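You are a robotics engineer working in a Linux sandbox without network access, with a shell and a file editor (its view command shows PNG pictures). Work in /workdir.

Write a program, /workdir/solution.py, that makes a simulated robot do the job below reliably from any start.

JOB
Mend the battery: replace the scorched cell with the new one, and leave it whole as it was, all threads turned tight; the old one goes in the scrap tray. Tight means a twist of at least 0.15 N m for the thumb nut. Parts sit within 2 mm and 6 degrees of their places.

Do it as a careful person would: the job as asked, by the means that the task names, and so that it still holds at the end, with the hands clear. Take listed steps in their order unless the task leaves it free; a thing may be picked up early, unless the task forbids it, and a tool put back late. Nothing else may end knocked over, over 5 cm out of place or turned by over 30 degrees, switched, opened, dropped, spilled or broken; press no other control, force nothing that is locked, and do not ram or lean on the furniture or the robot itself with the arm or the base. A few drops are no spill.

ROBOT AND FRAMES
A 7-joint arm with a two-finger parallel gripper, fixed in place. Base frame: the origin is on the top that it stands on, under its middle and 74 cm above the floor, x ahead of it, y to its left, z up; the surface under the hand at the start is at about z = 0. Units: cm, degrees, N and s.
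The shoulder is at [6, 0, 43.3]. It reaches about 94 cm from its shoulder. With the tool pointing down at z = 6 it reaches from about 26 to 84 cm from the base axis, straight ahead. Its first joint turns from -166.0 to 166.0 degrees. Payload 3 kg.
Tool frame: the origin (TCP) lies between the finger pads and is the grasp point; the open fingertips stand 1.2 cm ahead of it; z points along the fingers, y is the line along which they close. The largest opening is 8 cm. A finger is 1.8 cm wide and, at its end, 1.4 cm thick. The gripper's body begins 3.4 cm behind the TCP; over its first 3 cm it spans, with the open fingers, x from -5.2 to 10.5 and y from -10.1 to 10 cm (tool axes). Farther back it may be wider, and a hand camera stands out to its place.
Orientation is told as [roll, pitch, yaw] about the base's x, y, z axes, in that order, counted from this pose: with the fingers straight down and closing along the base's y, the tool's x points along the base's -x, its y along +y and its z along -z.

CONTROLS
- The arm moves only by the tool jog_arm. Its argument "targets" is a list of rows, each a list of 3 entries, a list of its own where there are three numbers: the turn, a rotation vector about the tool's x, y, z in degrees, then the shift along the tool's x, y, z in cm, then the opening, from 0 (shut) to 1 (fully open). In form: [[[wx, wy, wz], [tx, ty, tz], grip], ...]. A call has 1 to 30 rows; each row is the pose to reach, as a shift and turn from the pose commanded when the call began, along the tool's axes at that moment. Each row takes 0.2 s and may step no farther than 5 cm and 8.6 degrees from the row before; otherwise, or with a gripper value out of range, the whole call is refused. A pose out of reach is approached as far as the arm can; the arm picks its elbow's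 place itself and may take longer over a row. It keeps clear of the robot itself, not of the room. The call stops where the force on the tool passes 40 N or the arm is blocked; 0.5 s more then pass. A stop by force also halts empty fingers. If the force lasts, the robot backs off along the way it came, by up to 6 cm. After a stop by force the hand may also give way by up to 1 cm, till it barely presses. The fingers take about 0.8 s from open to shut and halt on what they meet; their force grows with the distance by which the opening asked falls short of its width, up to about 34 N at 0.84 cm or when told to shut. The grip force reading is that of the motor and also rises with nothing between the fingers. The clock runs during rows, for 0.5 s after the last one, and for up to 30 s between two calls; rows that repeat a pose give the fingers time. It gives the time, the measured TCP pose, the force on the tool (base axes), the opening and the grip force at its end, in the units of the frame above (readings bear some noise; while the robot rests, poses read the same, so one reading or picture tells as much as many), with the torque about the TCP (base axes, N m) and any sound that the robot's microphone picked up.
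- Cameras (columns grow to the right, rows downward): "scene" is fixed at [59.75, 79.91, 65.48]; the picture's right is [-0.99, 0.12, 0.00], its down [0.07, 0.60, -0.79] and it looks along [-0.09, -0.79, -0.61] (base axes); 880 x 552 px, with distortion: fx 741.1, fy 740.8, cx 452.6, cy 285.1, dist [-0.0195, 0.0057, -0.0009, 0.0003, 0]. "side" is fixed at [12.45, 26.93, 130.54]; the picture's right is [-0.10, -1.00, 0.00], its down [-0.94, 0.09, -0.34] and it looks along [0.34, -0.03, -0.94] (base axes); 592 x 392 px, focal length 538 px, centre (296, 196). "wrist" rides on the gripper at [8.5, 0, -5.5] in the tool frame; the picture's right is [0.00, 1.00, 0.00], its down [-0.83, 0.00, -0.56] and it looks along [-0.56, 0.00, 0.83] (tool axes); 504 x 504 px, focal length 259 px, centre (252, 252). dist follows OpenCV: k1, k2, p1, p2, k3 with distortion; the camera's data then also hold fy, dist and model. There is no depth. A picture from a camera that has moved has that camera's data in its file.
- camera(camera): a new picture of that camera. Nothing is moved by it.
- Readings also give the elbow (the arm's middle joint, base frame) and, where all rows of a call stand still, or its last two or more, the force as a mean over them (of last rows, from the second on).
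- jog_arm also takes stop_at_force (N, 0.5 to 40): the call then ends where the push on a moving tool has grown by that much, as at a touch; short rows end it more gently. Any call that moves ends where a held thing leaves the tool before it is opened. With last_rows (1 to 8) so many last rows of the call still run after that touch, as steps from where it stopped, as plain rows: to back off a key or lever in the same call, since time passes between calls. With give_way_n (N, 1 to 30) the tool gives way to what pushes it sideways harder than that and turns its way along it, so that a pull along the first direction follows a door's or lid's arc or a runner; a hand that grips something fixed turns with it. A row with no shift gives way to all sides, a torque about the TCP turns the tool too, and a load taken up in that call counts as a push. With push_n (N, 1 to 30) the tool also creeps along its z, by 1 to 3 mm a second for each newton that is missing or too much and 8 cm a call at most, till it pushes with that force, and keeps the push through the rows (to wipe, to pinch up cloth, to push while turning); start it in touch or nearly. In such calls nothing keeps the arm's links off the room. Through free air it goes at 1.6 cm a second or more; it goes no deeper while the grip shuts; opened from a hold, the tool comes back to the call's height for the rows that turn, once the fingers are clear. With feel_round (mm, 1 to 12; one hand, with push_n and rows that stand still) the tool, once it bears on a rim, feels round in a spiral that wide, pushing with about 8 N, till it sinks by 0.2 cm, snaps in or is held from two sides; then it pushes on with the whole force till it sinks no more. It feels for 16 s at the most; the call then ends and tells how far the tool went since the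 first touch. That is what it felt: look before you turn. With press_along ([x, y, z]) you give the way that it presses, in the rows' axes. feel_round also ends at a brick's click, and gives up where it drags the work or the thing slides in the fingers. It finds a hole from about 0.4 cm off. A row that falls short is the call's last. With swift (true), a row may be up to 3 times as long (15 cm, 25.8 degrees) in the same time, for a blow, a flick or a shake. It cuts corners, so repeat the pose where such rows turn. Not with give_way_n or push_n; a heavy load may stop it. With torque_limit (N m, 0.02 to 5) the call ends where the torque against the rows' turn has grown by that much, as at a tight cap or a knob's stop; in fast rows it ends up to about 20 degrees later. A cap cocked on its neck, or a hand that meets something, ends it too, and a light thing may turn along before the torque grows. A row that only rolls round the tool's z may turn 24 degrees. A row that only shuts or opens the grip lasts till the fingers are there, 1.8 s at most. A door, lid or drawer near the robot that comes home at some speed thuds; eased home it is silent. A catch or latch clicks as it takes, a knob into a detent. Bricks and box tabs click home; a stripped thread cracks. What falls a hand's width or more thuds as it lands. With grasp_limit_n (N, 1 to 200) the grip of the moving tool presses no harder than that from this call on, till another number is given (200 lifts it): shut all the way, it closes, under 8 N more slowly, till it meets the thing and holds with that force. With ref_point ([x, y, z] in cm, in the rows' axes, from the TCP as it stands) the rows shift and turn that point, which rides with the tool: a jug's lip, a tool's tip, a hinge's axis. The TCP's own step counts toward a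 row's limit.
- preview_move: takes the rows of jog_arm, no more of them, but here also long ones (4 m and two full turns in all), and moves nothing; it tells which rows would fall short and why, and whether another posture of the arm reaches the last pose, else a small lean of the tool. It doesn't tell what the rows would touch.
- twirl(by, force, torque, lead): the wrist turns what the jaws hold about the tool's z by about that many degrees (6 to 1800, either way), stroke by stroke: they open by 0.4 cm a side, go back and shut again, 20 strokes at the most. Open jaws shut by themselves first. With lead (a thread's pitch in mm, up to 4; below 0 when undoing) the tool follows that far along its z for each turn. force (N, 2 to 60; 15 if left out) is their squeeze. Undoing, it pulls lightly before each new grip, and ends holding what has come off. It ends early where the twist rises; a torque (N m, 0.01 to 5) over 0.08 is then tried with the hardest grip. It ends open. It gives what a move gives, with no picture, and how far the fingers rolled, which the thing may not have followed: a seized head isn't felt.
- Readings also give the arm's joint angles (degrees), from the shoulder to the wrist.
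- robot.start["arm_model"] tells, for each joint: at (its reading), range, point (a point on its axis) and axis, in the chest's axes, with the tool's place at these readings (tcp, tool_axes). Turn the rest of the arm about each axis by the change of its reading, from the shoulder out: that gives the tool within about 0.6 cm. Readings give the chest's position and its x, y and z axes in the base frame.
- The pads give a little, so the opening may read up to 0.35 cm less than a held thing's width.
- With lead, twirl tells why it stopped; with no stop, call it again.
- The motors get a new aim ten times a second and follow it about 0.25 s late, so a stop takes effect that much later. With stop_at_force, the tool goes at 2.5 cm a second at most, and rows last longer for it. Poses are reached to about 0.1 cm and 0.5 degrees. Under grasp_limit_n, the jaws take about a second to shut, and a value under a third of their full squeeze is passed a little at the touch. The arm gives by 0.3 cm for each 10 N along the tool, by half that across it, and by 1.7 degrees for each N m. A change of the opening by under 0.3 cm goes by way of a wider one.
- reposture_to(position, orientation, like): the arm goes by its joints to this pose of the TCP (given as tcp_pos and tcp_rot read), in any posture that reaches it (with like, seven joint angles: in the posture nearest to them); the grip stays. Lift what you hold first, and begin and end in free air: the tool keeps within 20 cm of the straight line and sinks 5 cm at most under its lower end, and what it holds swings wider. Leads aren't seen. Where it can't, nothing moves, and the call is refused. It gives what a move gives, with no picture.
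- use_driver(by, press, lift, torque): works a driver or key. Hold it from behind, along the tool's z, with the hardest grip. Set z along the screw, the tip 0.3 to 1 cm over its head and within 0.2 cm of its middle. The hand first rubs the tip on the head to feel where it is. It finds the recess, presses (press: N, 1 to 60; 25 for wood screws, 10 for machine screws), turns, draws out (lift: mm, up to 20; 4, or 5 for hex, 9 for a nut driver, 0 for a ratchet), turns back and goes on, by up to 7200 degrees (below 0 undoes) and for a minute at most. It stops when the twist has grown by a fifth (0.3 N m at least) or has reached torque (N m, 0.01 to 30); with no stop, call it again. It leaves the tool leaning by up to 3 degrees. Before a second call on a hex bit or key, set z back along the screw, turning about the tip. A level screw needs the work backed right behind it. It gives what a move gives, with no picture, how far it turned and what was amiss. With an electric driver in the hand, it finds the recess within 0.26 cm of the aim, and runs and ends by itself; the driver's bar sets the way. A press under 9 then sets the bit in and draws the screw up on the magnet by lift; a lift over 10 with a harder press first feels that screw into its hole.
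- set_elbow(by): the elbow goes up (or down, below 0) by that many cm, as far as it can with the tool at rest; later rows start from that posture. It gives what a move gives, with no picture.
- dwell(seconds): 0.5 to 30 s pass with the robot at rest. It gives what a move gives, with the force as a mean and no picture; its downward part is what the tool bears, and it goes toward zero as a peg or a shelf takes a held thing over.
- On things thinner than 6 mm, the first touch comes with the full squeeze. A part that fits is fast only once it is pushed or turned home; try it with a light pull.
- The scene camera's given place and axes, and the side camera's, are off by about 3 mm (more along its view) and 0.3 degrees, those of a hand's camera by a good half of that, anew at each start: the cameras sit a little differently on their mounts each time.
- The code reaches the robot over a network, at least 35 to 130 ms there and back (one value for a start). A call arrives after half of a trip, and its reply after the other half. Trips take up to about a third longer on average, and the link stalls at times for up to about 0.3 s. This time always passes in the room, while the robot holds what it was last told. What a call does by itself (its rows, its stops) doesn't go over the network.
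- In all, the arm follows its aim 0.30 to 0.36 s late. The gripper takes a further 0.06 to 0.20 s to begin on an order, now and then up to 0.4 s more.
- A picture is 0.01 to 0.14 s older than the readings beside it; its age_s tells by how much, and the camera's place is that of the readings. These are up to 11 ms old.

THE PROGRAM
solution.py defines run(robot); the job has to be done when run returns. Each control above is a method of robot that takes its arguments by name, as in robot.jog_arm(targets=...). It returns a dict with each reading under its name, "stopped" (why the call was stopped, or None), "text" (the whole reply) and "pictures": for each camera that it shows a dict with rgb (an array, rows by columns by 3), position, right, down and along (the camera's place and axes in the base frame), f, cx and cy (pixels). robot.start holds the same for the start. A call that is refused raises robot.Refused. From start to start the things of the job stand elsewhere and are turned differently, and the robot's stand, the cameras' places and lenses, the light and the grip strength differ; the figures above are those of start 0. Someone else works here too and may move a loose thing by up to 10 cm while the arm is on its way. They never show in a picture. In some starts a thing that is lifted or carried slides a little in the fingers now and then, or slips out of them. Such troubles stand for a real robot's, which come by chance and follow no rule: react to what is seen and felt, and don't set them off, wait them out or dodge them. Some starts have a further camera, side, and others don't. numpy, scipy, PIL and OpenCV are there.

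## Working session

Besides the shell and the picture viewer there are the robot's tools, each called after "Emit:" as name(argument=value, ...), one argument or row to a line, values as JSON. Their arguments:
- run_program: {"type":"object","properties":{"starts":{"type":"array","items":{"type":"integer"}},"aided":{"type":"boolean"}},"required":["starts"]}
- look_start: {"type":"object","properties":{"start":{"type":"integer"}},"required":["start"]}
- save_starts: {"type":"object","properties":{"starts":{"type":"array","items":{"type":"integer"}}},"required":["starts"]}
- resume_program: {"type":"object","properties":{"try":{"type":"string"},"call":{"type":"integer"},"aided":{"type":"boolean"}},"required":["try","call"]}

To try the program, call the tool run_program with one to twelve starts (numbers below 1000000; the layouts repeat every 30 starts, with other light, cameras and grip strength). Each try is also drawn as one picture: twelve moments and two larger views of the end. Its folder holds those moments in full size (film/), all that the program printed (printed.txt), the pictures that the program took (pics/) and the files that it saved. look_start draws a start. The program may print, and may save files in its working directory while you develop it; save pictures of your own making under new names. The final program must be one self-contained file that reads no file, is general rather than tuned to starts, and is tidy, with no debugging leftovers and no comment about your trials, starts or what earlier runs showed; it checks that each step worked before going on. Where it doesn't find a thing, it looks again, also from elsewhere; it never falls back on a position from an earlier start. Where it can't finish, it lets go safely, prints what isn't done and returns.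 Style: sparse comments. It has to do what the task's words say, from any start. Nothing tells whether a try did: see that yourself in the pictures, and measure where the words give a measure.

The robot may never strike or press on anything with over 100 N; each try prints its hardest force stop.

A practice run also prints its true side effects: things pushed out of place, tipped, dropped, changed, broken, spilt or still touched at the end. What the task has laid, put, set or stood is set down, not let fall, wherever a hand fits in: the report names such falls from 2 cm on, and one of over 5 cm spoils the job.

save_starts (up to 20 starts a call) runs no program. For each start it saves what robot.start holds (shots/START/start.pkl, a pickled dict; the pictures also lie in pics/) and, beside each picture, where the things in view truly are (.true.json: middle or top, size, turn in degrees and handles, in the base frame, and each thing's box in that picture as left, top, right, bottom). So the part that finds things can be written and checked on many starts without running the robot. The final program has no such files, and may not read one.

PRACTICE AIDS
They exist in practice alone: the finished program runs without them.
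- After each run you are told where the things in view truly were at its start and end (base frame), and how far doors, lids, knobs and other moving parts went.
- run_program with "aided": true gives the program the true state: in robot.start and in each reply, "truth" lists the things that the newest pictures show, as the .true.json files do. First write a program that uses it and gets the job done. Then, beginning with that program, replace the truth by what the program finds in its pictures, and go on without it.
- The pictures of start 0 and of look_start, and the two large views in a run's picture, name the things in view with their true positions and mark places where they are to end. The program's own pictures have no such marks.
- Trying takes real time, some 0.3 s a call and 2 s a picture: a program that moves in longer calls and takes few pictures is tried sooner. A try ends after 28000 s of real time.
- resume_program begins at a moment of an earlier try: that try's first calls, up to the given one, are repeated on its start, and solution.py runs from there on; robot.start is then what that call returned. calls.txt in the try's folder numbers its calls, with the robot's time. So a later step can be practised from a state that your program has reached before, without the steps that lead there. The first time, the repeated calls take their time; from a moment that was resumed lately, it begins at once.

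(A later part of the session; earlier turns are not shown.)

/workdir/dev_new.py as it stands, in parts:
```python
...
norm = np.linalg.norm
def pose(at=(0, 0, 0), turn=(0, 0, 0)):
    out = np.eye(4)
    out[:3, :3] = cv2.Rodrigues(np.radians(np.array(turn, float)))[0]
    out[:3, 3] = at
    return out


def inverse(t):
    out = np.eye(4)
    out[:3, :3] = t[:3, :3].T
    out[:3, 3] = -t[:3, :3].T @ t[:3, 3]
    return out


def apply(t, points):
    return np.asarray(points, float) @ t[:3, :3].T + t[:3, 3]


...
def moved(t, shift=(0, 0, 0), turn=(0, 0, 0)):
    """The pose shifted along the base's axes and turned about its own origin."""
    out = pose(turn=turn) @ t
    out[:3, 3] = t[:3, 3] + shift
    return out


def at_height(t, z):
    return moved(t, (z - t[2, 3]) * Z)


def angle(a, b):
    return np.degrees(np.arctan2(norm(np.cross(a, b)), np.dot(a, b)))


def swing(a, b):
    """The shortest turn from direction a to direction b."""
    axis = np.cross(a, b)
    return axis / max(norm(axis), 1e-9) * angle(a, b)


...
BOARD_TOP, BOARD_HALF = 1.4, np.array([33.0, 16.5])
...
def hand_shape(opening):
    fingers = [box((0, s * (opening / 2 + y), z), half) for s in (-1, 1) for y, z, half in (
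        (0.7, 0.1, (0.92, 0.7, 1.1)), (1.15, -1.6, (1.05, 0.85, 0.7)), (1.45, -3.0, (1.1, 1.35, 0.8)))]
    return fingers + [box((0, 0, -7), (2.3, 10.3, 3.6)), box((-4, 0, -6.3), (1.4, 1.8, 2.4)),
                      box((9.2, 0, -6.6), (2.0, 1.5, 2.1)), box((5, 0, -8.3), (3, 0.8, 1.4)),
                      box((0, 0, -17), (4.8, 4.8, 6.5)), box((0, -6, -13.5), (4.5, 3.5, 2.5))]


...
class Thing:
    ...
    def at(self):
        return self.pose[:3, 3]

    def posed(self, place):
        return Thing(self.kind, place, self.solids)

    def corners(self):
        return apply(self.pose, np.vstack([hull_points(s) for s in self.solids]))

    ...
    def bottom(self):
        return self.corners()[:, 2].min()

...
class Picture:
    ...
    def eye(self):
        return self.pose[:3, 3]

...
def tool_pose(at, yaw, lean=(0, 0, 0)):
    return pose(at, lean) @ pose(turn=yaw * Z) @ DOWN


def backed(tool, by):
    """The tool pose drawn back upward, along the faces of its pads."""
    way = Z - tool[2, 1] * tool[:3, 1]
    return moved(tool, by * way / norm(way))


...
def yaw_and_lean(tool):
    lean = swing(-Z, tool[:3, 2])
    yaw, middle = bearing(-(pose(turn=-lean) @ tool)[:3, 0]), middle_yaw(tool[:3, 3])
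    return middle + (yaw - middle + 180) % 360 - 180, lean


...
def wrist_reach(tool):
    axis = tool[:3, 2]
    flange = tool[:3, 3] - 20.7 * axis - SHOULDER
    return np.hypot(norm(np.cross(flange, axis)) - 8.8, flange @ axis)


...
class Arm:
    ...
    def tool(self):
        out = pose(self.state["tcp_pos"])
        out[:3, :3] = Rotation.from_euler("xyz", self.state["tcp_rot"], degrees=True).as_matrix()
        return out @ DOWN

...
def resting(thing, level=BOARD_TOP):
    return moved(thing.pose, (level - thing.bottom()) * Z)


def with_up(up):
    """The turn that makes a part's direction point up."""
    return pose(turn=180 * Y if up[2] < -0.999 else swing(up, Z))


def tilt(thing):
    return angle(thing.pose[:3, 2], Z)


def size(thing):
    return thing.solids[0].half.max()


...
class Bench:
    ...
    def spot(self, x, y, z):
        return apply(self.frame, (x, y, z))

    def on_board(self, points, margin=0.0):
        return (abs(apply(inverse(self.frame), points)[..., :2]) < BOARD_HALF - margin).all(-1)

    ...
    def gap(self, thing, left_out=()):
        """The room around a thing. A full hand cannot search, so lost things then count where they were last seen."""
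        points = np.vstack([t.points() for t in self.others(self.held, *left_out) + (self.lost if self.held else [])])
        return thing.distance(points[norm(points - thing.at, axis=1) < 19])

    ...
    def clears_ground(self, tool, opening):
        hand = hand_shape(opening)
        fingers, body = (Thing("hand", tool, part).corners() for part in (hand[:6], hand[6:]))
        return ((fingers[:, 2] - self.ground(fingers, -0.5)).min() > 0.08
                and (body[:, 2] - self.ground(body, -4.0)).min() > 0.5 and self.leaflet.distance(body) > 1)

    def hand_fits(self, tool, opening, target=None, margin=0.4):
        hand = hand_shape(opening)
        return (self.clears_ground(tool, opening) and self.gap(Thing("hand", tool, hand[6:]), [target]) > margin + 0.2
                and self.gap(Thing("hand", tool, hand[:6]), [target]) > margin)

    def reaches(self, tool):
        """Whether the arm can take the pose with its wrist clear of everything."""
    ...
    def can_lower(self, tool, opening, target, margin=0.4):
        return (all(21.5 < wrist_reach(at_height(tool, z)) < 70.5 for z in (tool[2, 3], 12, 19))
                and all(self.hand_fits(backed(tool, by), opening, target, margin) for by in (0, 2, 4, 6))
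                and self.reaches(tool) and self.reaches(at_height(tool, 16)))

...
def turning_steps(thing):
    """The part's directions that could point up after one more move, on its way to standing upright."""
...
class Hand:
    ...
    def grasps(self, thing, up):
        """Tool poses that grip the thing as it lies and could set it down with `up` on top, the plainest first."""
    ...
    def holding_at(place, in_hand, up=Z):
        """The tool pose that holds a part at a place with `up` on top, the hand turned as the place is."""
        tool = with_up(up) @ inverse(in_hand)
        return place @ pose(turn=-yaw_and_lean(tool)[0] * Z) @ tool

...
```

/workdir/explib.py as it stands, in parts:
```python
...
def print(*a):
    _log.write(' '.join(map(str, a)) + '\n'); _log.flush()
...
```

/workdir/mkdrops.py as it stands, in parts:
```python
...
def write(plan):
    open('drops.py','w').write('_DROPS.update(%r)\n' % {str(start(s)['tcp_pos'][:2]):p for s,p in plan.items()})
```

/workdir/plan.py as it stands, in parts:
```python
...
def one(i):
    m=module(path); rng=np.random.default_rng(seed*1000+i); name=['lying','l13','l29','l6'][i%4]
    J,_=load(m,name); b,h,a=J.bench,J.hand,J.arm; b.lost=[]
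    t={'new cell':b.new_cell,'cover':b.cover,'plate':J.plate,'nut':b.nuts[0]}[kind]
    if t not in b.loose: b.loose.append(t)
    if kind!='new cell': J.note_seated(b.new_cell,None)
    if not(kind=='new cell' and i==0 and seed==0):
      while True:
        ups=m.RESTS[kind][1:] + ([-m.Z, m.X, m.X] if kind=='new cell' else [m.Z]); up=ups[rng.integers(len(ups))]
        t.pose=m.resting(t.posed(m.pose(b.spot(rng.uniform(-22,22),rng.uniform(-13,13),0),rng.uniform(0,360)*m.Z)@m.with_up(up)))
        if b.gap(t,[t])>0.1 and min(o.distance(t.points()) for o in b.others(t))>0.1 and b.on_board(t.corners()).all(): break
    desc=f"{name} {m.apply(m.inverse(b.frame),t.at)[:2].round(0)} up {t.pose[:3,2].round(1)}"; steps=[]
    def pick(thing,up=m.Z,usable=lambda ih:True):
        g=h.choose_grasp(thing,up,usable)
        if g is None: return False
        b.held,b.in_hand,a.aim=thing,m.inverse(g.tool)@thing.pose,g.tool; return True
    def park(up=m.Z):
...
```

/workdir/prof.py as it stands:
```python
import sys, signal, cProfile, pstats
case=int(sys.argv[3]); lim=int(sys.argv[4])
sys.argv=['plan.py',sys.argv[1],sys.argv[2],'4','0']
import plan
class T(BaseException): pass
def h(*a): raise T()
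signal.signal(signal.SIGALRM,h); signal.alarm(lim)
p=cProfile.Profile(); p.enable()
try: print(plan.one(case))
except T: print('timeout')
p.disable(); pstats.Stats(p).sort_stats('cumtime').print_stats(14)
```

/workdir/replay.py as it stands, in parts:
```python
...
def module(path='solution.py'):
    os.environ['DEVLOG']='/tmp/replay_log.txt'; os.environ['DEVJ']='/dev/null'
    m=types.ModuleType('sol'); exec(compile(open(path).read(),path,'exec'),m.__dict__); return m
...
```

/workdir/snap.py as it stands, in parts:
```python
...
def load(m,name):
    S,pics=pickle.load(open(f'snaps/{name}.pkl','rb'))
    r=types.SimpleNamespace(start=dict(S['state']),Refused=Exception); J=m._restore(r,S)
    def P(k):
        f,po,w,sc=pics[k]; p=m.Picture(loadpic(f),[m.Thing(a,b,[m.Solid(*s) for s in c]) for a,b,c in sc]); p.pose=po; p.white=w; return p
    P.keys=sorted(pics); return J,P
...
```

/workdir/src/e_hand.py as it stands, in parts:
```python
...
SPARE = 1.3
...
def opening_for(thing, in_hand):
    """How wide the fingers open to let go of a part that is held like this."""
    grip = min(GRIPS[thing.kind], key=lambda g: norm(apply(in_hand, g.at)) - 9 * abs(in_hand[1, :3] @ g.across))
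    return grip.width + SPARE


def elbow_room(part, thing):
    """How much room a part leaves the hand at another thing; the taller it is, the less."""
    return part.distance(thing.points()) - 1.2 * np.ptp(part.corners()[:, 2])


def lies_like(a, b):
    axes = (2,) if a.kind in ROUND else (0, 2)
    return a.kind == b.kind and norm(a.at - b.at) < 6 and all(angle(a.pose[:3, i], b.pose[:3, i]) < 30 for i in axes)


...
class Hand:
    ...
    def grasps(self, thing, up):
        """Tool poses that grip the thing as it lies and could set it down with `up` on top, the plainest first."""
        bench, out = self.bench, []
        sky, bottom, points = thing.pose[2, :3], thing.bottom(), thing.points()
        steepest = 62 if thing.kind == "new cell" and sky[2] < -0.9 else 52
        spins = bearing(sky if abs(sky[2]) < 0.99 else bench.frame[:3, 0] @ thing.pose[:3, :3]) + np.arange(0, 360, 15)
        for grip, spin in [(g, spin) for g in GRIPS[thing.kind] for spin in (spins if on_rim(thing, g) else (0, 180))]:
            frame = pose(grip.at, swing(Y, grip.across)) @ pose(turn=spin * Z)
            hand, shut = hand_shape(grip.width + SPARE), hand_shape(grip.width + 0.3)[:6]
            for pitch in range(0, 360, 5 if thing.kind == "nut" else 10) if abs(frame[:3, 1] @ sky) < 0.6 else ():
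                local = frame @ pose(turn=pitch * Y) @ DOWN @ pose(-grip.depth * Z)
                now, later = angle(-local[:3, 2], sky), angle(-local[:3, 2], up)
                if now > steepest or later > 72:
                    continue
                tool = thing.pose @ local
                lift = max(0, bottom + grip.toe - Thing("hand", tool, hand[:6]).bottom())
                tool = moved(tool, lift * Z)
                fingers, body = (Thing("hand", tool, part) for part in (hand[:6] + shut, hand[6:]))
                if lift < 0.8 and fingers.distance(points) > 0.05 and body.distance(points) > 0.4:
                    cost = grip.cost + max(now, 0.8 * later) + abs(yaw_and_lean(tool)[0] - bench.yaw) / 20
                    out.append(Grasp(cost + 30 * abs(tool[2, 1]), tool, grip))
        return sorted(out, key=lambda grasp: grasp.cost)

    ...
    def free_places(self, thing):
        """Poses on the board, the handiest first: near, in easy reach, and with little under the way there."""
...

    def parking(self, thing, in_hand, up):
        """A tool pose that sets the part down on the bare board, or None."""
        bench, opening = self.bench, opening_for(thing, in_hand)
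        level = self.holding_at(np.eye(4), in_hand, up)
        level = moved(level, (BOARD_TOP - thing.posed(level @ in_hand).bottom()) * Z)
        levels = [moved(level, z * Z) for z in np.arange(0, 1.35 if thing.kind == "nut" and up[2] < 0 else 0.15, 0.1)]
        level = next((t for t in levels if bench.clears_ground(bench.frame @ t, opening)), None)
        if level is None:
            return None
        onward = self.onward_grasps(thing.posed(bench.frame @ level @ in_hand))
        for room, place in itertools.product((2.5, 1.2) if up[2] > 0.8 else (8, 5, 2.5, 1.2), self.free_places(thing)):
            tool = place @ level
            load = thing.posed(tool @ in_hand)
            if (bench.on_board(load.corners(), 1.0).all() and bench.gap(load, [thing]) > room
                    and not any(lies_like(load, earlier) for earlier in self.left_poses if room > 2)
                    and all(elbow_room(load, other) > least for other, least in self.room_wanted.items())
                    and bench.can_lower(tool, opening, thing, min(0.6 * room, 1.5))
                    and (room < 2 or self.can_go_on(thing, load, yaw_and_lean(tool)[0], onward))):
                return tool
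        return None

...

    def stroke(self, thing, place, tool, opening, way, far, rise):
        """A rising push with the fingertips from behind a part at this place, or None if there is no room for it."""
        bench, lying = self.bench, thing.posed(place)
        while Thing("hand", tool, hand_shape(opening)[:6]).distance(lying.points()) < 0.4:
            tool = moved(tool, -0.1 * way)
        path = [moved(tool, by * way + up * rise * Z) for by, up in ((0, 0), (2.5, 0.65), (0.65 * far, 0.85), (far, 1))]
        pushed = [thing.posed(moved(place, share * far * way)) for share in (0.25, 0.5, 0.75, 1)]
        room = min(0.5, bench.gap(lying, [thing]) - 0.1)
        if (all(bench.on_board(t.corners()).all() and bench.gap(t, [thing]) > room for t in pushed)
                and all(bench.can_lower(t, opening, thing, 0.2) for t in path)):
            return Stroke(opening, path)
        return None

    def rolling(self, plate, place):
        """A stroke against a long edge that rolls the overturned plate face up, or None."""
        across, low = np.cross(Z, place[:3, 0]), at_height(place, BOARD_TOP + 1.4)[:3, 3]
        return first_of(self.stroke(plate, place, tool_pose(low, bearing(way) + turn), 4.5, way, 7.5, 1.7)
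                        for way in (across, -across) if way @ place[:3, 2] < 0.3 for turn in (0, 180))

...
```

```bash
cd /workdir && sed -i 's/steepest = 62 if/steepest = 72 if/' src/e_hand.py && bash mk.sh && cp solution.py dev_new.py && cp final_045.py solution.py
sed -i 's/print_stats(14)/print_stats(int(__import__("os").environ.get("N",0)))/' prof.py
export OMP_NUM_THREADS=1 V=1; (python3 prof.py dev_new.py "new cell" 1 150 | cut -c1-130 > /tmp/a.txt &  python3 prof.py dev_new.py "new cell" 2 150 | cut -c1-130 > /tmp/b.txt; wait); cat /tmp/a.txt /tmp/b.txt
```

```text
l13 [  2. -12.] up [ 0. -0. -1.]
['180'] [  2.  -10.5   4.6] [-0. -0. -1.] 44
['180', '180'] [  2.  -10.5   4.6] [-0. -0. -1.] 88
['180', '180', '180'] [  2.  -10.5   4.6] [-0.  0. -1.] 132
timeout
         141035595 function calls (141023739 primitive calls) in 149.618 seconds

l29 [4. 6.] up [ 0.  0. -1.]
['180'] [12.   1.5  4.6] [-0.  0. -1.] 71
['180', '180'] [14.   3.   4.6] [-0.  0. -1.] 132
timeout
         119481970 function calls (119470120 primitive calls) in 149.676 seconds
```

```bash
cd /workdir && cat > t19.py <<'EOF'
from snap import *
from collections import Counter
m=module('dev_new.py'); J,_=load(m,'l13'); b,h,a=J.bench,J.hand,J.arm; b.lost=[]
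t=b.new_cell
if t not in b.loose: b.loose.append(t)
def show(ups):
  C=Counter()
  for up in ups:
    for g in h.grasps(t,up):
        op=g.grip.width+m.SPARE; ih=m.inverse(g.tool)@t.pose
        level=h.holding_at(np.eye(4),ih,up); level=m.moved(level,(m.BOARD_TOP-t.posed(level@ih).bottom())*m.Z)
        if b.clears_ground(b.frame@m.moved(level,0.1*m.Z),op) and b.clears_ground(g.tool,op):
            C[(round(m.angle(-g.tool[:3,2],m.Z)),round(m.angle(-level[:3,2],m.Z)),float(round(g.tool[2,0],1)),float(round(abs(g.tool[2,1]),1)),float(round(abs(level[2,1]),1)),g.grip.at[2],int(b.hand_fits(g.tool,op,t,0.12)),int(b.reaches(g.tool)))]+=1
  for k in sorted(C): print(k,C[k])
t.pose=m.resting(t.posed(m.pose(b.spot(2,-12,0),0*m.Z)@m.with_up(-m.Z)))
show(m.turning_steps(t)[:-1]); print('lying')
for turn in (0,180):
  t.pose=m.resting(t.posed(m.pose(b.spot(2,-12,0),turn*m.Z)@m.with_up(m.X))); print(t.pose[:3,2].round(1))
  show(m.turning_steps(t)[:-1])
EOF
OMP_NUM_THREADS=1 timeout 100 python3 -u t19.py | head -50
```

```text
lying
[-1.  0.  0.]
(20, 70, -0.3, 0.0, 0.0, 1.3, 0, 1) 1
(20, 70, -0.3, 0.0, 0.0, 2.6, 0, 1) 1
[ 1. -0.  0.]
```

```bash
cd /workdir && grep -n "steepest" dev_new.py; grep -n -A8 "^def hand_shape" dev_new.py; grep -n -A4 "def ground\|^def with_up" dev_new.py; cat > t20.py <<'EOF'
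from snap import *
from collections import Counter
m=module('dev_new.py'); J,_=load(m,'l13'); b,h,a=J.bench,J.hand,J.arm; b.lost=[]
t=b.new_cell
t.pose=m.resting(t.posed(m.pose(b.spot(2,-12,0),0*m.Z)@m.with_up(-m.Z)))
for up in m.turning_steps(t)[9:10]:
    for g in h.grasps(t,up):
        op=g.grip.width+m.SPARE; ih=m.inverse(g.tool)@t.pose
        level=h.holding_at(np.eye(4),ih,up); level=m.moved(level,(m.BOARD_TOP-t.posed(level@ih).bottom())*m.Z)
        if m.angle(-level[:3,2],m.Z)<22 and abs(level[2,1])<0.1:
            H=m.hand_shape(op)
            print(round(m.angle(-g.tool[:3,2],m.Z)),round(m.angle(-level[:3,2],m.Z)),round(g.tool[2,0],1),g.grip.at[2],[round(m.Thing('hand',x,p).bottom()-m.BOARD_TOP,2) for x in (g.tool,level) for p in (H[:6],H[6:])],b.clears_ground(g.tool,op))
EOF
OMP_NUM_THREADS=1 timeout 100 python3 -u t20.py | head -30
```

```text
1229:        steepest = 72 if thing.kind == "new cell" and sky[2] < -0.9 else 52
1237:                if now > steepest or later > 72:
116:def hand_shape(opening):
117-    fingers = [box((0, s * (opening / 2 + y), z), half) for s in (-1, 1) for y, z, half in (
118-        (0.7, 0.1, (0.92, 0.7, 1.1)), (1.15, -1.6, (1.05, 0.85, 0.7)), (1.45, -3.0, (1.1, 1.35, 0.8)))]
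119-    return fingers + [box((0, 0, -7), (2.3, 10.3, 3.6)), box((-4, 0, -6.3), (1.4, 1.8, 2.4)),
120-                      box((9.2, 0, -6.6), (2.0, 1.5, 2.1)), box((5, 0, -8.3), (3, 0.8, 1.4)),
121-                      box((0, 0, -17), (4.8, 4.8, 6.5)), box((0, -6, -13.5), (4.5, 3.5, 2.5))]
122-
123-
124-def hull_points(solid):
794:def with_up(up):
795-    """The turn that makes a part's direction point up."""
796-    return pose(turn=180 * Y if up[2] < -0.999 else swing(up, Z))
797-
798-
--
842:    def ground(self, points, margin=0.0):
843-        return BOARD_TOP * self.on_board(points, margin)
844-
845-    def in_range(self, point):
846-        before_leaflet = self.front * apply(inverse(self.frame), point)[1] > -BOARD_HALF[1] - 2
70 20 -0.9 2.6 [np.float64(0.15), np.float64(-7.56), np.float64(-0.21), np.float64(3.05)] False
70 20 0.9 2.6 [np.float64(0.15), np.float64(-2.32), np.float64(-0.21), np.float64(1.63)] False
70 20 -0.9 1.3 [np.float64(0.79), np.float64(-6.92), np.float64(-0.21), np.float64(3.05)] False
70 20 0.9 1.3 [np.float64(0.79), np.float64(-1.67), np.float64(-0.21), np.float64(1.63)] False
70 20 -0.9 0 [np.float64(2.09), np.float64(-5.62), np.float64(-0.21), np.float64(3.05)] False
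70 20 0.9 0 [np.float64(2.09), np.float64(-0.37), np.float64(-0.21), np.float64(1.63)] False
70 20 -0.9 -1.3 [np.float64(3.39), np.float64(-4.32), np.float64(-0.21), np.float64(3.05)] False
70 20 0.9 -1.3 [np.float64(3.39), np.float64(0.93), np.float64(-0.21), np.float64(1.63)] True
70 20 -0.9 -2.6 [np.float64(4.69), np.float64(-3.02), np.float64(-0.21), np.float64(3.05)] False
70 20 0.9 -2.6 [np.float64(4.69), np.float64(2.23), np.float64(-0.21), np.float64(1.63)] True
```

```bash
cd /workdir && python3 - <<'EOF'
p='src/e_hand.py'; s=open(p).read()
old="""        levels = [moved(level, z * Z) for z in np.arange(0, 1.35 if thing.kind == "nut" and up[2] < 0 else 0.15, 0.1)]
"""
new="""        highest = {"nut": 1.35, "new cell": 0.45}.get(thing.kind, 0.15) if up[2] < 0.01 else 0.15
        levels = [moved(level, z * Z) for z in np.arange(0, highest, 0.1)]
"""
assert old in s
s=s.replace(old,new)
open(p,'w').write(s)
EOF
bash mk.sh && cp solution.py dev_new.py && cp final_045.py solution.py
export OMP_NUM_THREADS=1 V=1; (python3 prof.py dev_new.py "new cell" 1 150 | cut -c1-130 > /tmp/a.txt &  python3 prof.py dev_new.py "new cell" 2 150 | cut -c1-130 > /tmp/b.txt; wait); cat /tmp/a.txt /tmp/b.txt
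```

```text
l13 [  2. -12.] up [ 0. -0. -1.]
['180'] [  2.  -10.5   4.6] [-0. -0. -1.] 46
['180', '180'] [  2.  -10.5   4.6] [-0. -0. -1.] 94
['180', '180', '180'] [  2.  -10.5   4.6] [-0.  0. -1.] 137
timeout
         136837371 function calls (136825511 primitive calls) in 149.614 seconds

l29 [4. 6.] up [ 0.  0. -1.]
['90'] [-28.   -7.5   2.3] [ 0.7  0.7 -0. ] 6
['90', '90'] [-26.   -6.    2.3] [ 0.7 -0.7 -0. ] 10
['90', '90', '90'] [-28.   -9.    2.3] [-0.7 -0.7  0. ] 12
['90', '90', '90', '0'] [-24.   -9.    4.6] [-0.  0.  1.] 13
('ok', 4, "2 l29 [4. 6.] up [ 0.  0. -1.] ok ['90', '90', '90', '0'] 14s")
         15396288 function calls (15384426 primitive calls) in 14.364 seconds
```

```bash
cd /workdir && head -20 src/a_geometry.py; grep -n -A5 "^def resting" src/*.py; grep -n "lru_cache" src/*.py; python3 - <<'EOF'
p='src/e_hand.py'; s=open(p).read()
i=s.index("    def parking(self"); j=s.index("    def stroke(self")
new='''    def lowest_hold(self, thing, in_hand, up):
        """The tool pose, counted from a place, that brings a part down to the board with `up` on top, or None."""
        bench, opening = self.bench, opening_for(thing, in_hand)
        level = self.holding_at(np.eye(4), in_hand, up)
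        level = moved(level, (BOARD_TOP - thing.posed(level @ in_hand).bottom()) * Z)
        highest = {"nut": 1.35, "new cell": 0.45}.get(thing.kind, 0.15) if up[2] < 0.01 else 0.15
        levels = [moved(level, z * Z) for z in np.arange(0, highest, 0.1)]
        return next((tool for tool in levels if bench.clears_ground(bench.frame @ tool, opening)), None)

    def parking(self, thing, in_hand, up):
        """A tool pose that sets the part down on the bare board, if possible where it can be handled on, or None."""
        bench, opening, level = self.bench, opening_for(thing, in_hand), self.lowest_hold(thing, in_hand, up)
        if level is None:
            return None
        rooms = (2.5,) if up[2] > 0.8 else (8, 5, 2.5)
        wishes = [*itertools.product((True, False), rooms), (False, 1.2)]
        for (look_ahead, room), place in itertools.product(wishes, self.free_places(thing)):
            tool = place @ level
            load = thing.posed(tool @ in_hand)
            if (bench.on_board(load.corners(), 1.0).all() and bench.gap(load, [thing]) > room
                    and not any(lies_like(load, earlier) for earlier in self.left_poses if room > 2)
                    and all(elbow_room(load, other) > least for other, least in self.room_wanted.items())
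                    and bench.can_lower(tool, opening, thing, min(0.6 * room, 1.5))
                    and (not look_ahead or self.can_go_on(thing, load, yaw_and_lean(tool)[0]))):
                return tool
        return None

    @lru_cache(maxsize=None)
    def onward_grasps(self, kind, sky):
        """Grasps, in its own frame, that would turn a part on toward upright if it lay on a bare board."""
        part, out = resting(Thing(kind, self.bench.frame @ with_up(np.array(sky)))), []
        for up in turning_steps(part)[:-1]:
            usable = (grasp for grasp in self.grasps(part, up)
                      if self.bench.clears_ground(grasp.tool, grasp.grip.width + SPARE)
                      and self.lowest_hold(part, inverse(grasp.tool) @ part.pose, up) is not None)
            out += [grasp._replace(tool=inverse(part.pose) @ grasp.tool) for grasp in itertools.islice(usable, 4)]
        return out

    def can_go_on(self, thing, load, yaw):
        """Whether, set down like this, a part could be turned on, a plate be rolled over or a nut be gripped."""
        bench = self.bench
        if thing.kind in ("new cell", "cover") and tilt(load) > 45:
            return any(bench.can_lower(load.pose @ grasp.tool, grasp.grip.width + SPARE, thing, 1.0)
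                       for grasp in self.onward_grasps(thing.kind, tuple(load.pose[2, :3].round(3))))
        if thing.kind == "plate" and tilt(load) > 78:
            return self.rolling(thing, load.pose) is not None
        return thing.kind != "nut" or bench.can_lower(tool_pose(load.at + Z, yaw), 2 * size(thing) + SPARE, thing)

'''
s=s[:i]+new+s[j:]
open(p,'w').write(s)
EOF
bash mk.sh && cp solution.py dev_new.py && cp final_045.py solution.py
export OMP_NUM_THREADS=1 V=1; (python3 prof.py dev_new.py "new cell" 1 150 | cut -c1-130 > /tmp/a.txt &  (python3 prof.py dev_new.py "new cell" 2 150; python3 prof.py dev_new.py "new cell" 0 150) | cut -c1-130 > /tmp/b.txt; wait); cat /tmp/a.txt /tmp/b.txt
```

```text
"""Mend the battery pack: open it, swap the scorched cell for the new one, and close it tight.

Lengths are in cm and angles in degrees. A pose is a 4 x 4 matrix in the base frame.
"""
import copy
import itertools
from collections import namedtuple
from contextlib import suppress
from functools import lru_cache

import cv2
import numpy as np
from scipy.spatial import cKDTree
from scipy.spatial.transform import Rotation

# ---------------------------------------------------------------- geometry

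X, Y, Z = np.eye(3)
CORNERS = np.array(list(itertools.product((-1.0, 1.0), repeat=3)))
norm = np.linalg.norm
src/d_bench.py:20:def resting(thing, level=BOARD_TOP):
src/d_bench.py-21-    return moved(thing.pose, (level - thing.bottom()) * Z)
src/d_bench.py-22-
src/d_bench.py-23-
src/d_bench.py-24-def with_up(up):
src/d_bench.py-25-    """The turn that makes a part's direction point up."""
src/a_geometry.py:9:from functools import lru_cache
src/a_geometry.py:130:@lru_cache(None)
l13 [  2. -12.] up [ 0. -0. -1.]
l29 [4. 6.] up [ 0.  0. -1.]
lying [ 8. -9.] up [ 0.7  0.7 -0. ]Traceback (most recent call last):
  File "/workdir/prof.py", line 9, in <module>
    try: print(plan.one(case))
               ~~~~~~~~^^^^^^
  File "/workdir/plan.py", line 37, in one
    if not h.tidy(t): res='STUCK'; break
           ~~~~~~^^^
  File "dev_new.py", line 1590, in tidy
    or self.shift(thing)
       ~~~~~~~~~~^^^^^^^
  File "dev_new.py", line 1554, in shift
    if self.pick(thing, up, lambda in_hand: self.parking(thing, in_hand, up) is not None):
       ~~~~~~~~~^^^^^^^^^^^^^^^^^^^^^^^^^^^^^^^^^^^^^^^^^^^^^^^^^^^^^^^^^^^^^^^^^^^^^^^^^
  File "/workdir/plan.py", line 19, in pick
    g=h.choose_grasp(thing,up,usable)
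  File "dev_new.py", line 1254, in choose_grasp
    if usable(inverse(grasp.tool) @ thing.pose):
       ~~~~~~^^^^^^^^^^^^^^^^^^^^^^^^^^^^^^^^^^
  File "dev_new.py", line 1554, in <lambda>
    if self.pick(thing, up, lambda in_hand: self.parking(thing, in_hand, up) is not None):
                                            ~~~~~~~~~~~~^^^^^^^^^^^^^^^^^^^^
  File "dev_new.py", line 1311, in parking
    and (not look_ahead or self.can_go_on(thing, load, yaw_and_lean(tool)[0]))):
                           ~~~~~~~~~~~~~~^^^^^^^^^^^^^^^^^^^^^^^^^^^^^^^^^^^^
  File "dev_new.py", line 1331, in can_go_on
    for grasp in self.onward_grasps(thing.kind, tuple(load.pose[2, :3].round(3))))
                 ~~~~~~~~~~~~~~~~~~^^^^^^^^^^^^^^^^^^^^^^^^^^^^^^^^^^^^^^^^^^^^^^
  File "dev_new.py", line 1319, in onward_grasps
    for up in turning_steps(part)[:-1]:
              ~~~~~~~~~~~~~^^^^^^
  File "dev_new.py", line 1205, in turning_steps
    up = thing.pose[2, :3]
         ^^^^^^^^^^
AttributeError: 'numpy.ndarray' object has no attribute 'pose'
Traceback (most recent call last):
  File "/workdir/prof.py", line 9, in <module>
    try: print(plan.one(case))
               ~~~~~~~~^^^^^^
  File "/workdir/plan.py", line 37, in one
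    if not h.tidy(t): res='STUCK'; break
           ~~~~~~^^^
  File "dev_new.py", line 1590, in tidy
    or self.shift(thing)
       ~~~~~~~~~~^^^^^^^
  File "dev_new.py", line 1554, in shift
    if self.pick(thing, up, lambda in_hand: self.parking(thing, in_hand, up) is not None):
       ~~~~~~~~~^^^^^^^^^^^^^^^^^^^^^^^^^^^^^^^^^^^^^^^^^^^^^^^^^^^^^^^^^^^^^^^^^^^^^^^^^
  File "/workdir/plan.py", line 19, in pick
    g=h.choose_grasp(thing,up,usable)
  File "dev_new.py", line 1254, in choose_grasp
    if usable(inverse(grasp.tool) @ thing.pose):
       ~~~~~~^^^^^^^^^^^^^^^^^^^^^^^^^^^^^^^^^^
  File "dev_new.py", line 1554, in <lambda>
    if self.pick(thing, up, lambda in_hand: self.parking(thing, in_hand, up) is not None):
                                            ~~~~~~~~~~~~^^^^^^^^^^^^^^^^^^^^
  File "dev_new.py", line 1311, in parking
    and (not look_ahead or self.can_go_on(thing, load, yaw_and_lean(tool)[0]))):
                           ~~~~~~~~~~~~~~^^^^^^^^^^^^^^^^^^^^^^^^^^^^^^^^^^^^
  File "dev_new.py", line 1331, in can_go_on
    for grasp in self.onward_grasps(thing.kind, tuple(load.pose[2, :3].round(3))))
                 ~~~~~~~~~~~~~~~~~~^^^^^^^^^^^^^^^^^^^^^^^^^^^^^^^^^^^^^^^^^^^^^^
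  File "dev_new.py", line 1319, in onward_grasps
    for up in turning_steps(part)[:-1]:
              ~~~~~~~~~~~~~^^^^^^
  File "dev_new.py", line 1205, in turning_steps
    up = thing.pose[2, :3]
         ^^^^^^^^^^
AttributeError: 'numpy.ndarray' object has no attribute 'pose'
Traceback (most recent call last):
  File "/workdir/prof.py", line 9, in <module>
    try: print(plan.one(case))
               ~~~~~~~~^^^^^^
  File "/workdir/plan.py", line 37, in one
    if not h.tidy(t): res='STUCK'; break
           ~~~~~~^^^
  File "dev_new.py", line 1590, in tidy
    or self.shift(thing)
       ~~~~~~~~~~^^^^^^^
  File "dev_new.py", line 1554, in shift
    if self.pick(thing, up, lambda in_hand: self.parking(thing, in_hand, up) is not None):
       ~~~~~~~~~^^^^^^^^^^^^^^^^^^^^^^^^^^^^^^^^^^^^^^^^^^^^^^^^^^^^^^^^^^^^^^^^^^^^^^^^^
  File "/workdir/plan.py", line 19, in pick
    g=h.choose_grasp(thing,up,usable)
  File "dev_new.py", line 1254, in choose_grasp
    if usable(inverse(grasp.tool) @ thing.pose):
       ~~~~~~^^^^^^^^^^^^^^^^^^^^^^^^^^^^^^^^^^
  File "dev_new.py", line 1554, in <lambda>
    if self.pick(thing, up, lambda in_hand: self.parking(thing, in_hand, up) is not None):
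                                            ~~~~~~~~~~~~^^^^^^^^^^^^^^^^^^^^
  File "dev_new.py", line 1311, in parking
    and (not look_ahead or self.can_go_on(thing, load, yaw_and_lean(tool)[0]))):
                           ~~~~~~~~~~~~~~^^^^^^^^^^^^^^^^^^^^^^^^^^^^^^^^^^^^
  File "dev_new.py", line 1331, in can_go_on
    for grasp in self.onward_grasps(thing.kind, tuple(load.pose[2, :3].round(3))))
                 ~~~~~~~~~~~~~~~~~~^^^^^^^^^^^^^^^^^^^^^^^^^^^^^^^^^^^^^^^^^^^^^^
  File "dev_new.py", line 1319, in onward_grasps
    for up in turning_steps(part)[:-1]:
              ~~~~~~~~~~~~~^^^^^^
  File "dev_new.py", line 1205, in turning_steps
    up = thing.pose[2, :3]
         ^^^^^^^^^^
AttributeError: 'numpy.ndarray' object has no attribute 'pose'
```

```bash
cd /workdir && python3 - <<'EOF'
p='src/e_hand.py'; s=open(p).read()
s=s.replace("""        part, out = resting(Thing(kind, self.bench.frame @ with_up(np.array(sky)))), []
""","""        part, out = Thing(kind, self.bench.frame @ with_up(np.array(sky))), []
        part.pose = resting(part)
""").replace("@lru_cache(maxsize=None)","@lru_cache(None)")
open(p,'w').write(s)
EOF
bash mk.sh && cp solution.py dev_new.py && cp final_045.py solution.py
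export OMP_NUM_THREADS=1 V=1; (python3 prof.py dev_new.py "new cell" 1 150 2>&1| cut -c1-130 |tail > /tmp/a.txt &  (python3 prof.py dev_new.py "new cell" 2 150; python3 prof.py dev_new.py "new cell" 0 150) 2>&1| cut -c1-130 |tail -20 > /tmp/b.txt; wait); cat /tmp/a.txt /tmp/b.txt
```

```text
l13 [  2. -12.] up [ 0. -0. -1.]
['180'] [24.   4.5  4.6] [ 0. -0. -1.] 45
['180', '180'] [26.  -6.   4.6] [ 0. -0. -1.] 92
['180', '180', '180'] [18.   7.5  4.6] [ 0. -0. -1.] 128
timeout
         147328182 function calls (147316327 primitive calls) in 149.646 seconds

l29 [4. 6.] up [ 0.  0. -1.]
['90'] [20.   9.   2.3] [ 0.7 -0.7 -0. ] 9
['90', '0'] [16.  10.5  4.6] [-0. -0.  1.] 10
('ok', 2, "2 l29 [4. 6.] up [ 0.  0. -1.] ok ['90', '0'] 11s")
         8992086 function calls (8980232 primitive calls) in 11.446 seconds

lying [ 8. -9.] up [ 0.7  0.7 -0. ]
['90'] [22.  13.5  2.3] [-0.7 -0.7 -0. ] 6
['90', '0'] [16.  12.   4.6] [-0. -0.  1.] 7
('ok', 2, "0 lying [ 8. -9.] up [ 0.7  0.7 -0. ] ok ['90', '0'] 8s")
         6661187 function calls (6649333 primitive calls) in 8.219 seconds
```

```bash
cd /workdir && cat > t20.py <<'EOF'
from snap import *
from collections import Counter
m=module('dev_new.py'); J,_=load(m,'l13'); b,h,a=J.bench,J.hand,J.arm; b.lost=[]
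t=b.new_cell
for sky in ((0.,0.,-1.),(1.,0.,0.)):
  G=h.onward_grasps('new cell',sky); print(sky,len(G))
  C=Counter(); good=[]
  for x in range(-28,29,4):
    for y in (-12,-8,-4,0,4,8,12):
     for turn in ((0,) if sky[2] else range(0,360,45)):
      t.pose=m.resting(t.posed(b.frame@m.pose((x,y,0),turn*m.Z)@m.with_up(np.array(sky))))
      for g in G:
        tool=t.pose@g.tool; op=g.grip.width+m.SPARE
        k=(all(21.5 < m.wrist_reach(m.at_height(tool, z)) < 70.5 for z in (tool[2, 3], 12, 19)),all(b.hand_fits(m.backed(tool, by), op, t, 1.0) for by in (0, 2, 4, 6)))
        if all(k): k+=(b.reaches(tool),b.reaches(m.at_height(tool,16)))
        C[k]+=1
        if all(k): good.append((x,y,turn))
  print(C,sorted(set(good))[:40])
EOF
OMP_NUM_THREADS=1 timeout 300 python3 -u t20.py | head -30 | cut -c1-900; grep -n -A28 "    def posture" src/*.py | cut -d- -f3-; grep -n "YAW_RANGE =" -A3 src/*.py; grep -n -A6 "^def middle_yaw\|^def yaw_and_lean" src/*.py | cut -d- -f3-
```

```text
(0.0, 0.0, -1.0) 20
Counter({(True, False): 1399, (False, True): 333, (False, False): 246, (True, True, True, True): 53, (True, True, False, True): 37, (True, True, False, False): 32}) [(-28, -4, 0), (-28, 0, 0), (-28, 4, 0), (-28, 8, 0), (-28, 12, 0), (-24, -4, 0), (-24, 0, 0), (-24, 4, 0), (-24, 8, 0), (-24, 12, 0), (-20, -4, 0), (-20, 12, 0), (-16, 12, 0), (-12, 12, 0), (12, 8, 0), (12, 12, 0), (16, 12, 0), (20, -12, 0), (20, -4, 0), (20, 0, 0), (20, 4, 0), (20, 12, 0), (24, 12, 0), (28, -8, 0), (28, -4, 0), (28, 0, 0), (28, 4, 0), (28, 8, 0), (28, 12, 0)]
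(1.0, 0.0, 0.0) 2
Counter({(True, False): 1231, (False, True): 175, (False, False): 167, (True, True, True, True): 85, (True, True, False, False): 16, (True, True, True, False): 4, (True, True, False, True): 2}) [(-24, 12, 135), (-20, 8, 135), (-20, 8, 180), (-20, 12, 135), (-16, 8, 180), (-12, 12, 90), (-8, -4, 45), (-8, -4, 90), (8, -4, 90), (8, -4, 135), (12, -4, 90), (12, 0, 135), (12, 0, 180), (12, 4, 135), (12, 12, 90), (12, 12, 180), (16, 0, 270), (16, 4, 135), (16, 4, 180), (16, 8, 135), (16, 8, 180), (20, 4, 45), (20, 4, 180), (20, 4, 270), (20, 8, 0), (20, 8, 45), (20, 8, 90), (20, 8, 135), (20, 8, 180), (20, 8, 270), (24, -12, 315), (24, -8, 270), (24, -4, 90), (24, 4, 45), (24, 4, 90), (24, 4, 270), (24, 4, 315), (24, 8, 45), (24, 8, 90), (24, 8, 270)]
src/c_arm.py:100:    def posture(self, tool):
        """Joint angles for a tool pose with the elbow up, or None."""
        if not 21.3 < wrist_reach(tool) < 70.8:
            return None
        heading = bearing(tool[:3, 3] - SHOULDER)
        joints = np.array([heading, 25, 0, 120, 0, 35, heading - yaw_and_lean(tool)[0]])
        low, high = (self.model["range"] + (3, -3)).T
        ease = np.array([1, 1, 0.1, 1, 0.5, 1, 1])
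        for _ in range(40):
            points, axes, now = self.chain(joints)
            miss = np.r_[tool[:3, 3] - now[:3, 3], 30 * np.radians(turn_of(tool @ inverse(now)))]
            if norm(miss) < 0.1:
                return joints
            slopes = np.hstack([np.cross(axes, now[:3, 3] - points), 30 * axes]).T
            step = np.degrees(ease * (slopes.T @ np.linalg.solve(slopes * ease @ slopes.T + np.eye(6), miss)))
            joints = np.clip(joints + step * min(1, 20 / abs(step).max()), low, high)
        return None

    def links(self, joints, slack=0.0):
        """The arm's links as rods, from the wrist back."""
        points, axes, tool = self.chain(joints)
        shoulder, elbow, wrist, flange = points[[1, 3, 5, 6]]
        hinge, fore, side = axes[3:6]
        spans = [(flange - 17 * tool[:3, 2], flange, 5.5), (wrist - 5 * side, wrist + 13 * side, 5.5),
                 (wrist - 22 * fore + 7 * side, wrist + 9 * side, 4.5), (wrist - 42 * fore, wrist - 18 * fore, 7),
                 (elbow - 12 * hinge, elbow + 12 * hinge, 7), (shoulder, elbow, 12),
                 (shoulder * (1, 1, 0), shoulder + 6 * Z, 11)]
        return [Thing("arm", pose((a + b) / 2, swing(Z, b - a)), [rod(0 * Z, radius + slack, norm(b - a) / 2 + slack)])
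                for a, b, radius in spans]
src/c_arm.py:6:YAW_RANGE = 150
src/c_arm.py-7-
src/c_arm.py-8-
src/c_arm.py-9-class Failure(Exception):
src/c_arm.py:27:def middle_yaw(at):
    return bearing(at - SHOULDER) + 45


src/c_arm.py:31:def yaw_and_lean(tool):
    lean = swing(-Z, tool[:3, 2])
    yaw, middle = bearing(-(pose(turn=-lean) @ tool)[:3, 0]), middle_yaw(tool[:3, 3])
    return middle + (yaw - middle + 180) % 360 - 180, lean


def polar(tool):
```

```bash
cd /workdir && cat > t20.py <<'EOF'
from snap import *
from collections import Counter
m=module('dev_new.py'); J,_=load(m,'l13'); b,h,a=J.bench,J.hand,J.arm; b.lost=[]
t=b.new_cell; b.loose.append(t)
t.pose=m.resting(t.posed(b.frame@m.pose((24,4.5,0))@m.with_up(-m.Z)))
for g in h.onward_grasps('new cell',(0.,0.,-1.)):
    tool=t.pose@g.tool
    if b.can_lower(tool,3.12,t,1.0): print('onward',tool[:3,2].round(2),g.grip.at)
for up in m.turning_steps(t)[:-1]:
    for g in h.grasps(t,up):
        ih=m.inverse(g.tool)@t.pose
        if b.can_lower(g.tool,3.12,t,0.12) and h.lowest_hold(t,ih,up) is not None:
            print(up.round(2),g.tool[:3,2].round(2),g.grip.at,h.parking(t,ih,up) is not None)
EOF
OMP_NUM_THREADS=1 timeout 300 python3 -u t20.py | head -30 | cut -c1-200
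```

```text
(no output)
```

```bash
cd /workdir && sed -i 's/\[-m.Z, m.X, m.X\] if kind/[m.Z, m.X, m.X] if kind/' plan.py && grep -n "^RESTS" -A4 src/*.py | cut -c1-200; export OMP_NUM_THREADS=1; unset V; timeout 560 python3 plan.py dev_new.py "new cell" 32 1; pkill -f plan.py; cat /tmp/plan_dev_new.py_newcell.txt | cut -c1-150
```

```text
src/d_bench.py:7:RESTS = {
src/d_bench.py-8-    "nut": [Z, -Z, X, -X, 0.66 * X + 0.75 * Z, 0.66 * -X + 0.75 * Z],
src/d_bench.py-9-    "cover": [Z, -Z, Y, -Y, X, -X],
src/d_bench.py-10-    "plate": [Z, -Z, 0.94 * Y + 0.33 * -Z, 0.94 * -Y + 0.33 * -Z],
src/d_bench.py-11-    "new cell": [Z, X],
dev_new.py new cell {'ok': 30, 'LOOP': 0, 'STUCK': 2} steps [10  2 16  1  1] slowest 26
   4 lying [5. 9.] up [-0.7 -0.7  0. ] ok ['90', '90', '90', '0'] 26s
   18 l29 [  8. -11.] up [0.6 0.8 0. ] STUCK [] 1s
   29 l13 [ 14. -12.] up [-0.4 -0.9  0. ] STUCK ['nut:0'] 2s
1 l13 [21.  7.] up [ 0. -1.  0.] ok ['0'] 2s
2 l29 [15. -3.] up [-0.9  0.4  0. ] ok ['90', '0'] 3s
0 lying [ 1. -8.] up [ 0.2 -1.   0. ] ok ['90', '0'] 6s
3 l6 [11.  6.] up [ 0.5 -0.8  0. ] ok ['90', '0'] 13s
5 l13 [19. -6.] up [0. 0. 1.] ok [] 1s
6 l29 [13. -4.] up [0. 0. 1.] ok [] 1s
4 lying [5. 9.] up [-0.7 -0.7  0. ] ok ['90', '90', '90', '0'] 26s
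7 l6 [14.  4.] up [-0.3 -0.9  0. ] ok ['90', '0'] 13s
8 lying [14. -7.] up [0. 0. 1.] ok [] 1s
10 l29 [15.  6.] up [ 0.8 -0.5  0. ] ok ['90', '0'] 3s
11 l6 [ 3. -7.] up [0. 0. 1.] ok [] 1s
9 l13 [ -8. -12.] up [ 0.2 -1.   0. ] ok ['90', '0'] 5s
13 l13 [-19.   4.] up [ 0.9 -0.3  0. ] ok ['0'] 5s
12 lying [12. -7.] up [-0.6  0.8  0. ] ok ['90', '0'] 6s
14 l29 [-14.   1.] up [0. 0. 1.] ok [] 1s
15 l6 [-21.  -9.] up [0. 0. 1.] ok [] 1s
17 l13 [-8. -9.] up [ 0.3 -0.9  0. ] ok ['90', '0'] 6s
16 lying [-21.   6.] up [0.9 0.4 0. ] ok ['90', '0'] 7s
18 l29 [  8. -11.] up [0.6 0.8 0. ] STUCK [] 1s
20 lying [-10. -11.] up [0.3 1.  0. ] ok ['90', '0'] 7s
19 l6 [-2. -5.] up [-0.8 -0.6  0. ] ok ['90', '0'] 13s
21 l13 [-18.  13.] up [-0.8 -0.7  0. ] ok ['90', '0'] 6s
23 l6 [18. 11.] up [0. 0. 1.] ok [] 1s
24 lying [  5. -12.] up [0. 0. 1.] ok [] 1s
22 l29 [18.  2.] up [0.6 0.8 0. ] ok ['90', '0'] 3s
26 l29 [-3. 11.] up [-0.8 -0.6  0. ] ok ['90', '0'] 5s
25 l13 [ 6. -9.] up [ 0. -1.  0.] ok ['90', '0'] 6s
28 lying [ 7. -7.] up [0. 0. 1.] ok [] 1s
29 l13 [ 14. -12.] up [-0.4 -0.9  0. ] STUCK ['nut:0'] 2s
30 l29 [-21.   8.] up [0. 0. 1.] ok [] 2s
27 l6 [-20.   9.] up [1.  0.1 0. ] ok ['cover:0', '90', '0'] 7s
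31 l6 [20.  4.] up [0.4 0.9 0. ] ok ['90', '0'] 14s
```

```bash
cd /workdir && cat > t20.py <<'EOF'
from snap import *
from collections import Counter
m=module('dev_new.py')
for name,xy,d in (('l29',(8,-11),(0.6,0.8,0)),('l13',(14,-12),(-0.4,-0.9,0))):
    J,_=load(m,name); b,h,a=J.bench,J.hand,J.arm; b.lost=[]
    t=b.new_cell; b.loose.append(t); d=np.array(d)/np.linalg.norm(d)
    t.pose=m.resting(t.posed(m.pose(b.spot(*xy,0),m.swing(m.Z,d))))
    print(name,round(b.yaw),b.front,b.frame[:2,3].round(),'cell',t.at.round(1),[(o.kind,*map(int,m.apply(m.inverse(b.frame),o.at)[:2])) for o in b.things+[b.leaflet] if 'cell' not in o.kind])
    C=Counter()
    for g in h.grasps(t,t.pose[2,:3]):
        tool=g.tool; op=g.grip.width+m.SPARE
        k=(all(21.5 < m.wrist_reach(m.at_height(tool, z)) < 70.5 for z in (tool[2, 3], 12, 19)),b.clears_ground(tool,op),all(b.hand_fits(m.backed(tool, by), op, t, 0.12) for by in (0, 2, 4, 6)))
        if all(k): k+=(b.reaches(tool),b.reaches(m.at_height(tool,16)))
        C[tuple(map(int,k))]+=1
    print(C)
EOF
OMP_NUM_THREADS=1 timeout 300 python3 -u t20.py | head -30 | cut -c1-400; export OMP_NUM_THREADS=1; timeout 500 python3 plan.py dev_new.py cover 24 1; pkill -f plan.py; wc -l /tmp/plan_dev_new.py_cover.txt
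```

```text
l29 45 1.0 [60. 18.] cell [73.2 15.9  2.3] [('jig', 0, 0), ('holder', 0, 0), ('cover', -12, 7), ('nut', -14, -6), ('nut', 12, 5), ('tray', -2, -10), ('ring', 19, -2), ('ring', 19, -8), ('plate', 6, 13), ('leaflet', 0, -17)]
Counter({(1, 0, 0): 81, (0, 0, 0): 29, (1, 1, 0): 10})
l13 45 1.0 [49. 22.] cell [67.6 23.   2.3] [('jig', 0, 0), ('holder', 0, 0), ('cover', 0, 13), ('nut', 11, -8), ('nut', 12, 5), ('tray', -21, -5), ('ring', 19, -9), ('ring', 19, -2), ('plate', 22, 13), ('leaflet', 0, -17)]
Counter({(1, 0, 0): 98, (0, 0, 0): 14, (1, 1, 0): 8})
dev_new.py cover {'ok': 24, 'LOOP': 0, 'STUCK': 0} steps [ 0 14  5  2  3] slowest 12
   6 l29 [13. -4.] up [-0.6 -0.8  0. ] ok ['90', '90', '90', '0'] 5s
   14 l29 [21. 10.] up [0.4 0.9 0. ] ok ['90', '0', '0', '0'] 11s
   18 l29 [  8. -11.] up [0.6 0.8 0. ] ok ['90', '0', '0', '0'] 12s
24 /tmp/plan_dev_new.py_cover.txt
```

```bash
cd /workdir && export OMP_NUM_THREADS=1; (timeout 180 python3 plan.py dev_old.py cover 24 1; for k in plate; do for v in dev_new.py dev_old.py; do timeout 190 python3 plan.py $v $k 20 1; done; done) 2>&1 | cut -c1-170; pkill -f "python3 plan.py"
```

```text
dev_old.py cover {'ok': 17, 'LOOP': 7, 'STUCK': 0} steps [ 0 14  3] slowest 32
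   6 l29 [13. -4.] up [-0.6 -0.8  0. ] LOOP ['90', '90', '90', '90', '90', '90', '90', '90', '90', '90'] 5s
   7 l6 [ -6. -12.] up [ 0.4 -0.9  0. ] LOOP ['90', '90', '90', '90', '90', '90', '90', '90', '90', '90'] 14s
   14 l29 [21. 10.] up [0.4 0.9 0. ] LOOP ['90', '0', '0', '0', '0', '0', '0', '0', '0', '0'] 28s
   18 l29 [  8. -11.] up [0.6 0.8 0. ] LOOP ['90', '0', '0', '0', '0', '0', '0', '0', '0', '0'] 29s
   19 l6 [-2. -5.] up [ 0.  0. -1.] LOOP ['90', '90', '90', '90', '90', '90', '90', '90', '90', '90'] 15s
   20 lying [-10. -11.] up [0. 0. 1.] LOOP ['0', '0', '0', '0', '0', '0', '0', '0', '0', '0'] 26s
   22 l29 [18.  2.] up [0. 0. 1.] LOOP ['0', '0', '0', '0', '0', '0', '0', '0', '0', '0'] 32s
dev_new.py plate {'ok': 16, 'LOOP': 0, 'STUCK': 4} steps [ 0 10  5  1] slowest 10
   11 l6 [ 3. -7.] up [ 0.5 -0.8 -0.3] STUCK ['push'] 2s
   15 l6 [-21.  -9.] up [ 0.8  0.6 -0.3] STUCK [] 0s
   13 l13 [12.  1.] up [-0.  -0.9 -0.3] STUCK ['cover:0', 'nut:0'] 10s
   19 l6 [-2. -5.] up [ 0.  0. -1.] STUCK [] 2s
dev_old.py plate {'ok': 16, 'LOOP': 0, 'STUCK': 4} steps [ 0 10  5  1] slowest 8
   11 l6 [ 3. -7.] up [ 0.5 -0.8 -0.3] STUCK ['push'] 2s
   15 l6 [-21.  -9.] up [ 0.8  0.6 -0.3] STUCK [] 0s
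   13 l13 [12.  1.] up [-0.  -0.9 -0.3] STUCK ['cover:0', 'nut:0'] 8s
   19 l6 [-2. -5.] up [ 0.  0. -1.] STUCK [] 2s
```

```bash
cd /workdir && export OMP_NUM_THREADS=1; (for v in dev_new.py dev_old.py; do timeout 280 python3 plan.py $v nut 12 1;  done) 2>&1 | cut -c1-170; wc -l /tmp/plan_*nut*
```

```text
dev_new.py nut {'ok': 9, 'LOOP': 0, 'STUCK': 3} steps [1 4 3 1] slowest 37
   5 l13 [19. -6.] up [-0.6 -0.8  0. ] STUCK [] 1s
   6 l29 [ 4. -5.] up [-0.1 -0.7  0.8] STUCK [] 4s
   11 l6 [ 3. -7.] up [-0.9 -0.5  0. ] STUCK ['push'] 2s
dev_old.py nut {'ok': 9, 'LOOP': 0, 'STUCK': 3} steps [1 4 3 1] slowest 30
   5 l13 [19. -6.] up [-0.6 -0.8  0. ] STUCK [] 1s
   6 l29 [ 4. -5.] up [-0.1 -0.7  0.8] STUCK [] 4s
   11 l6 [ 3. -7.] up [-0.9 -0.5  0. ] STUCK ['push'] 2s
  12 /tmp/plan_dev_new.py_nut.txt
  12 /tmp/plan_dev_old.py_nut.txt
  24 total
```

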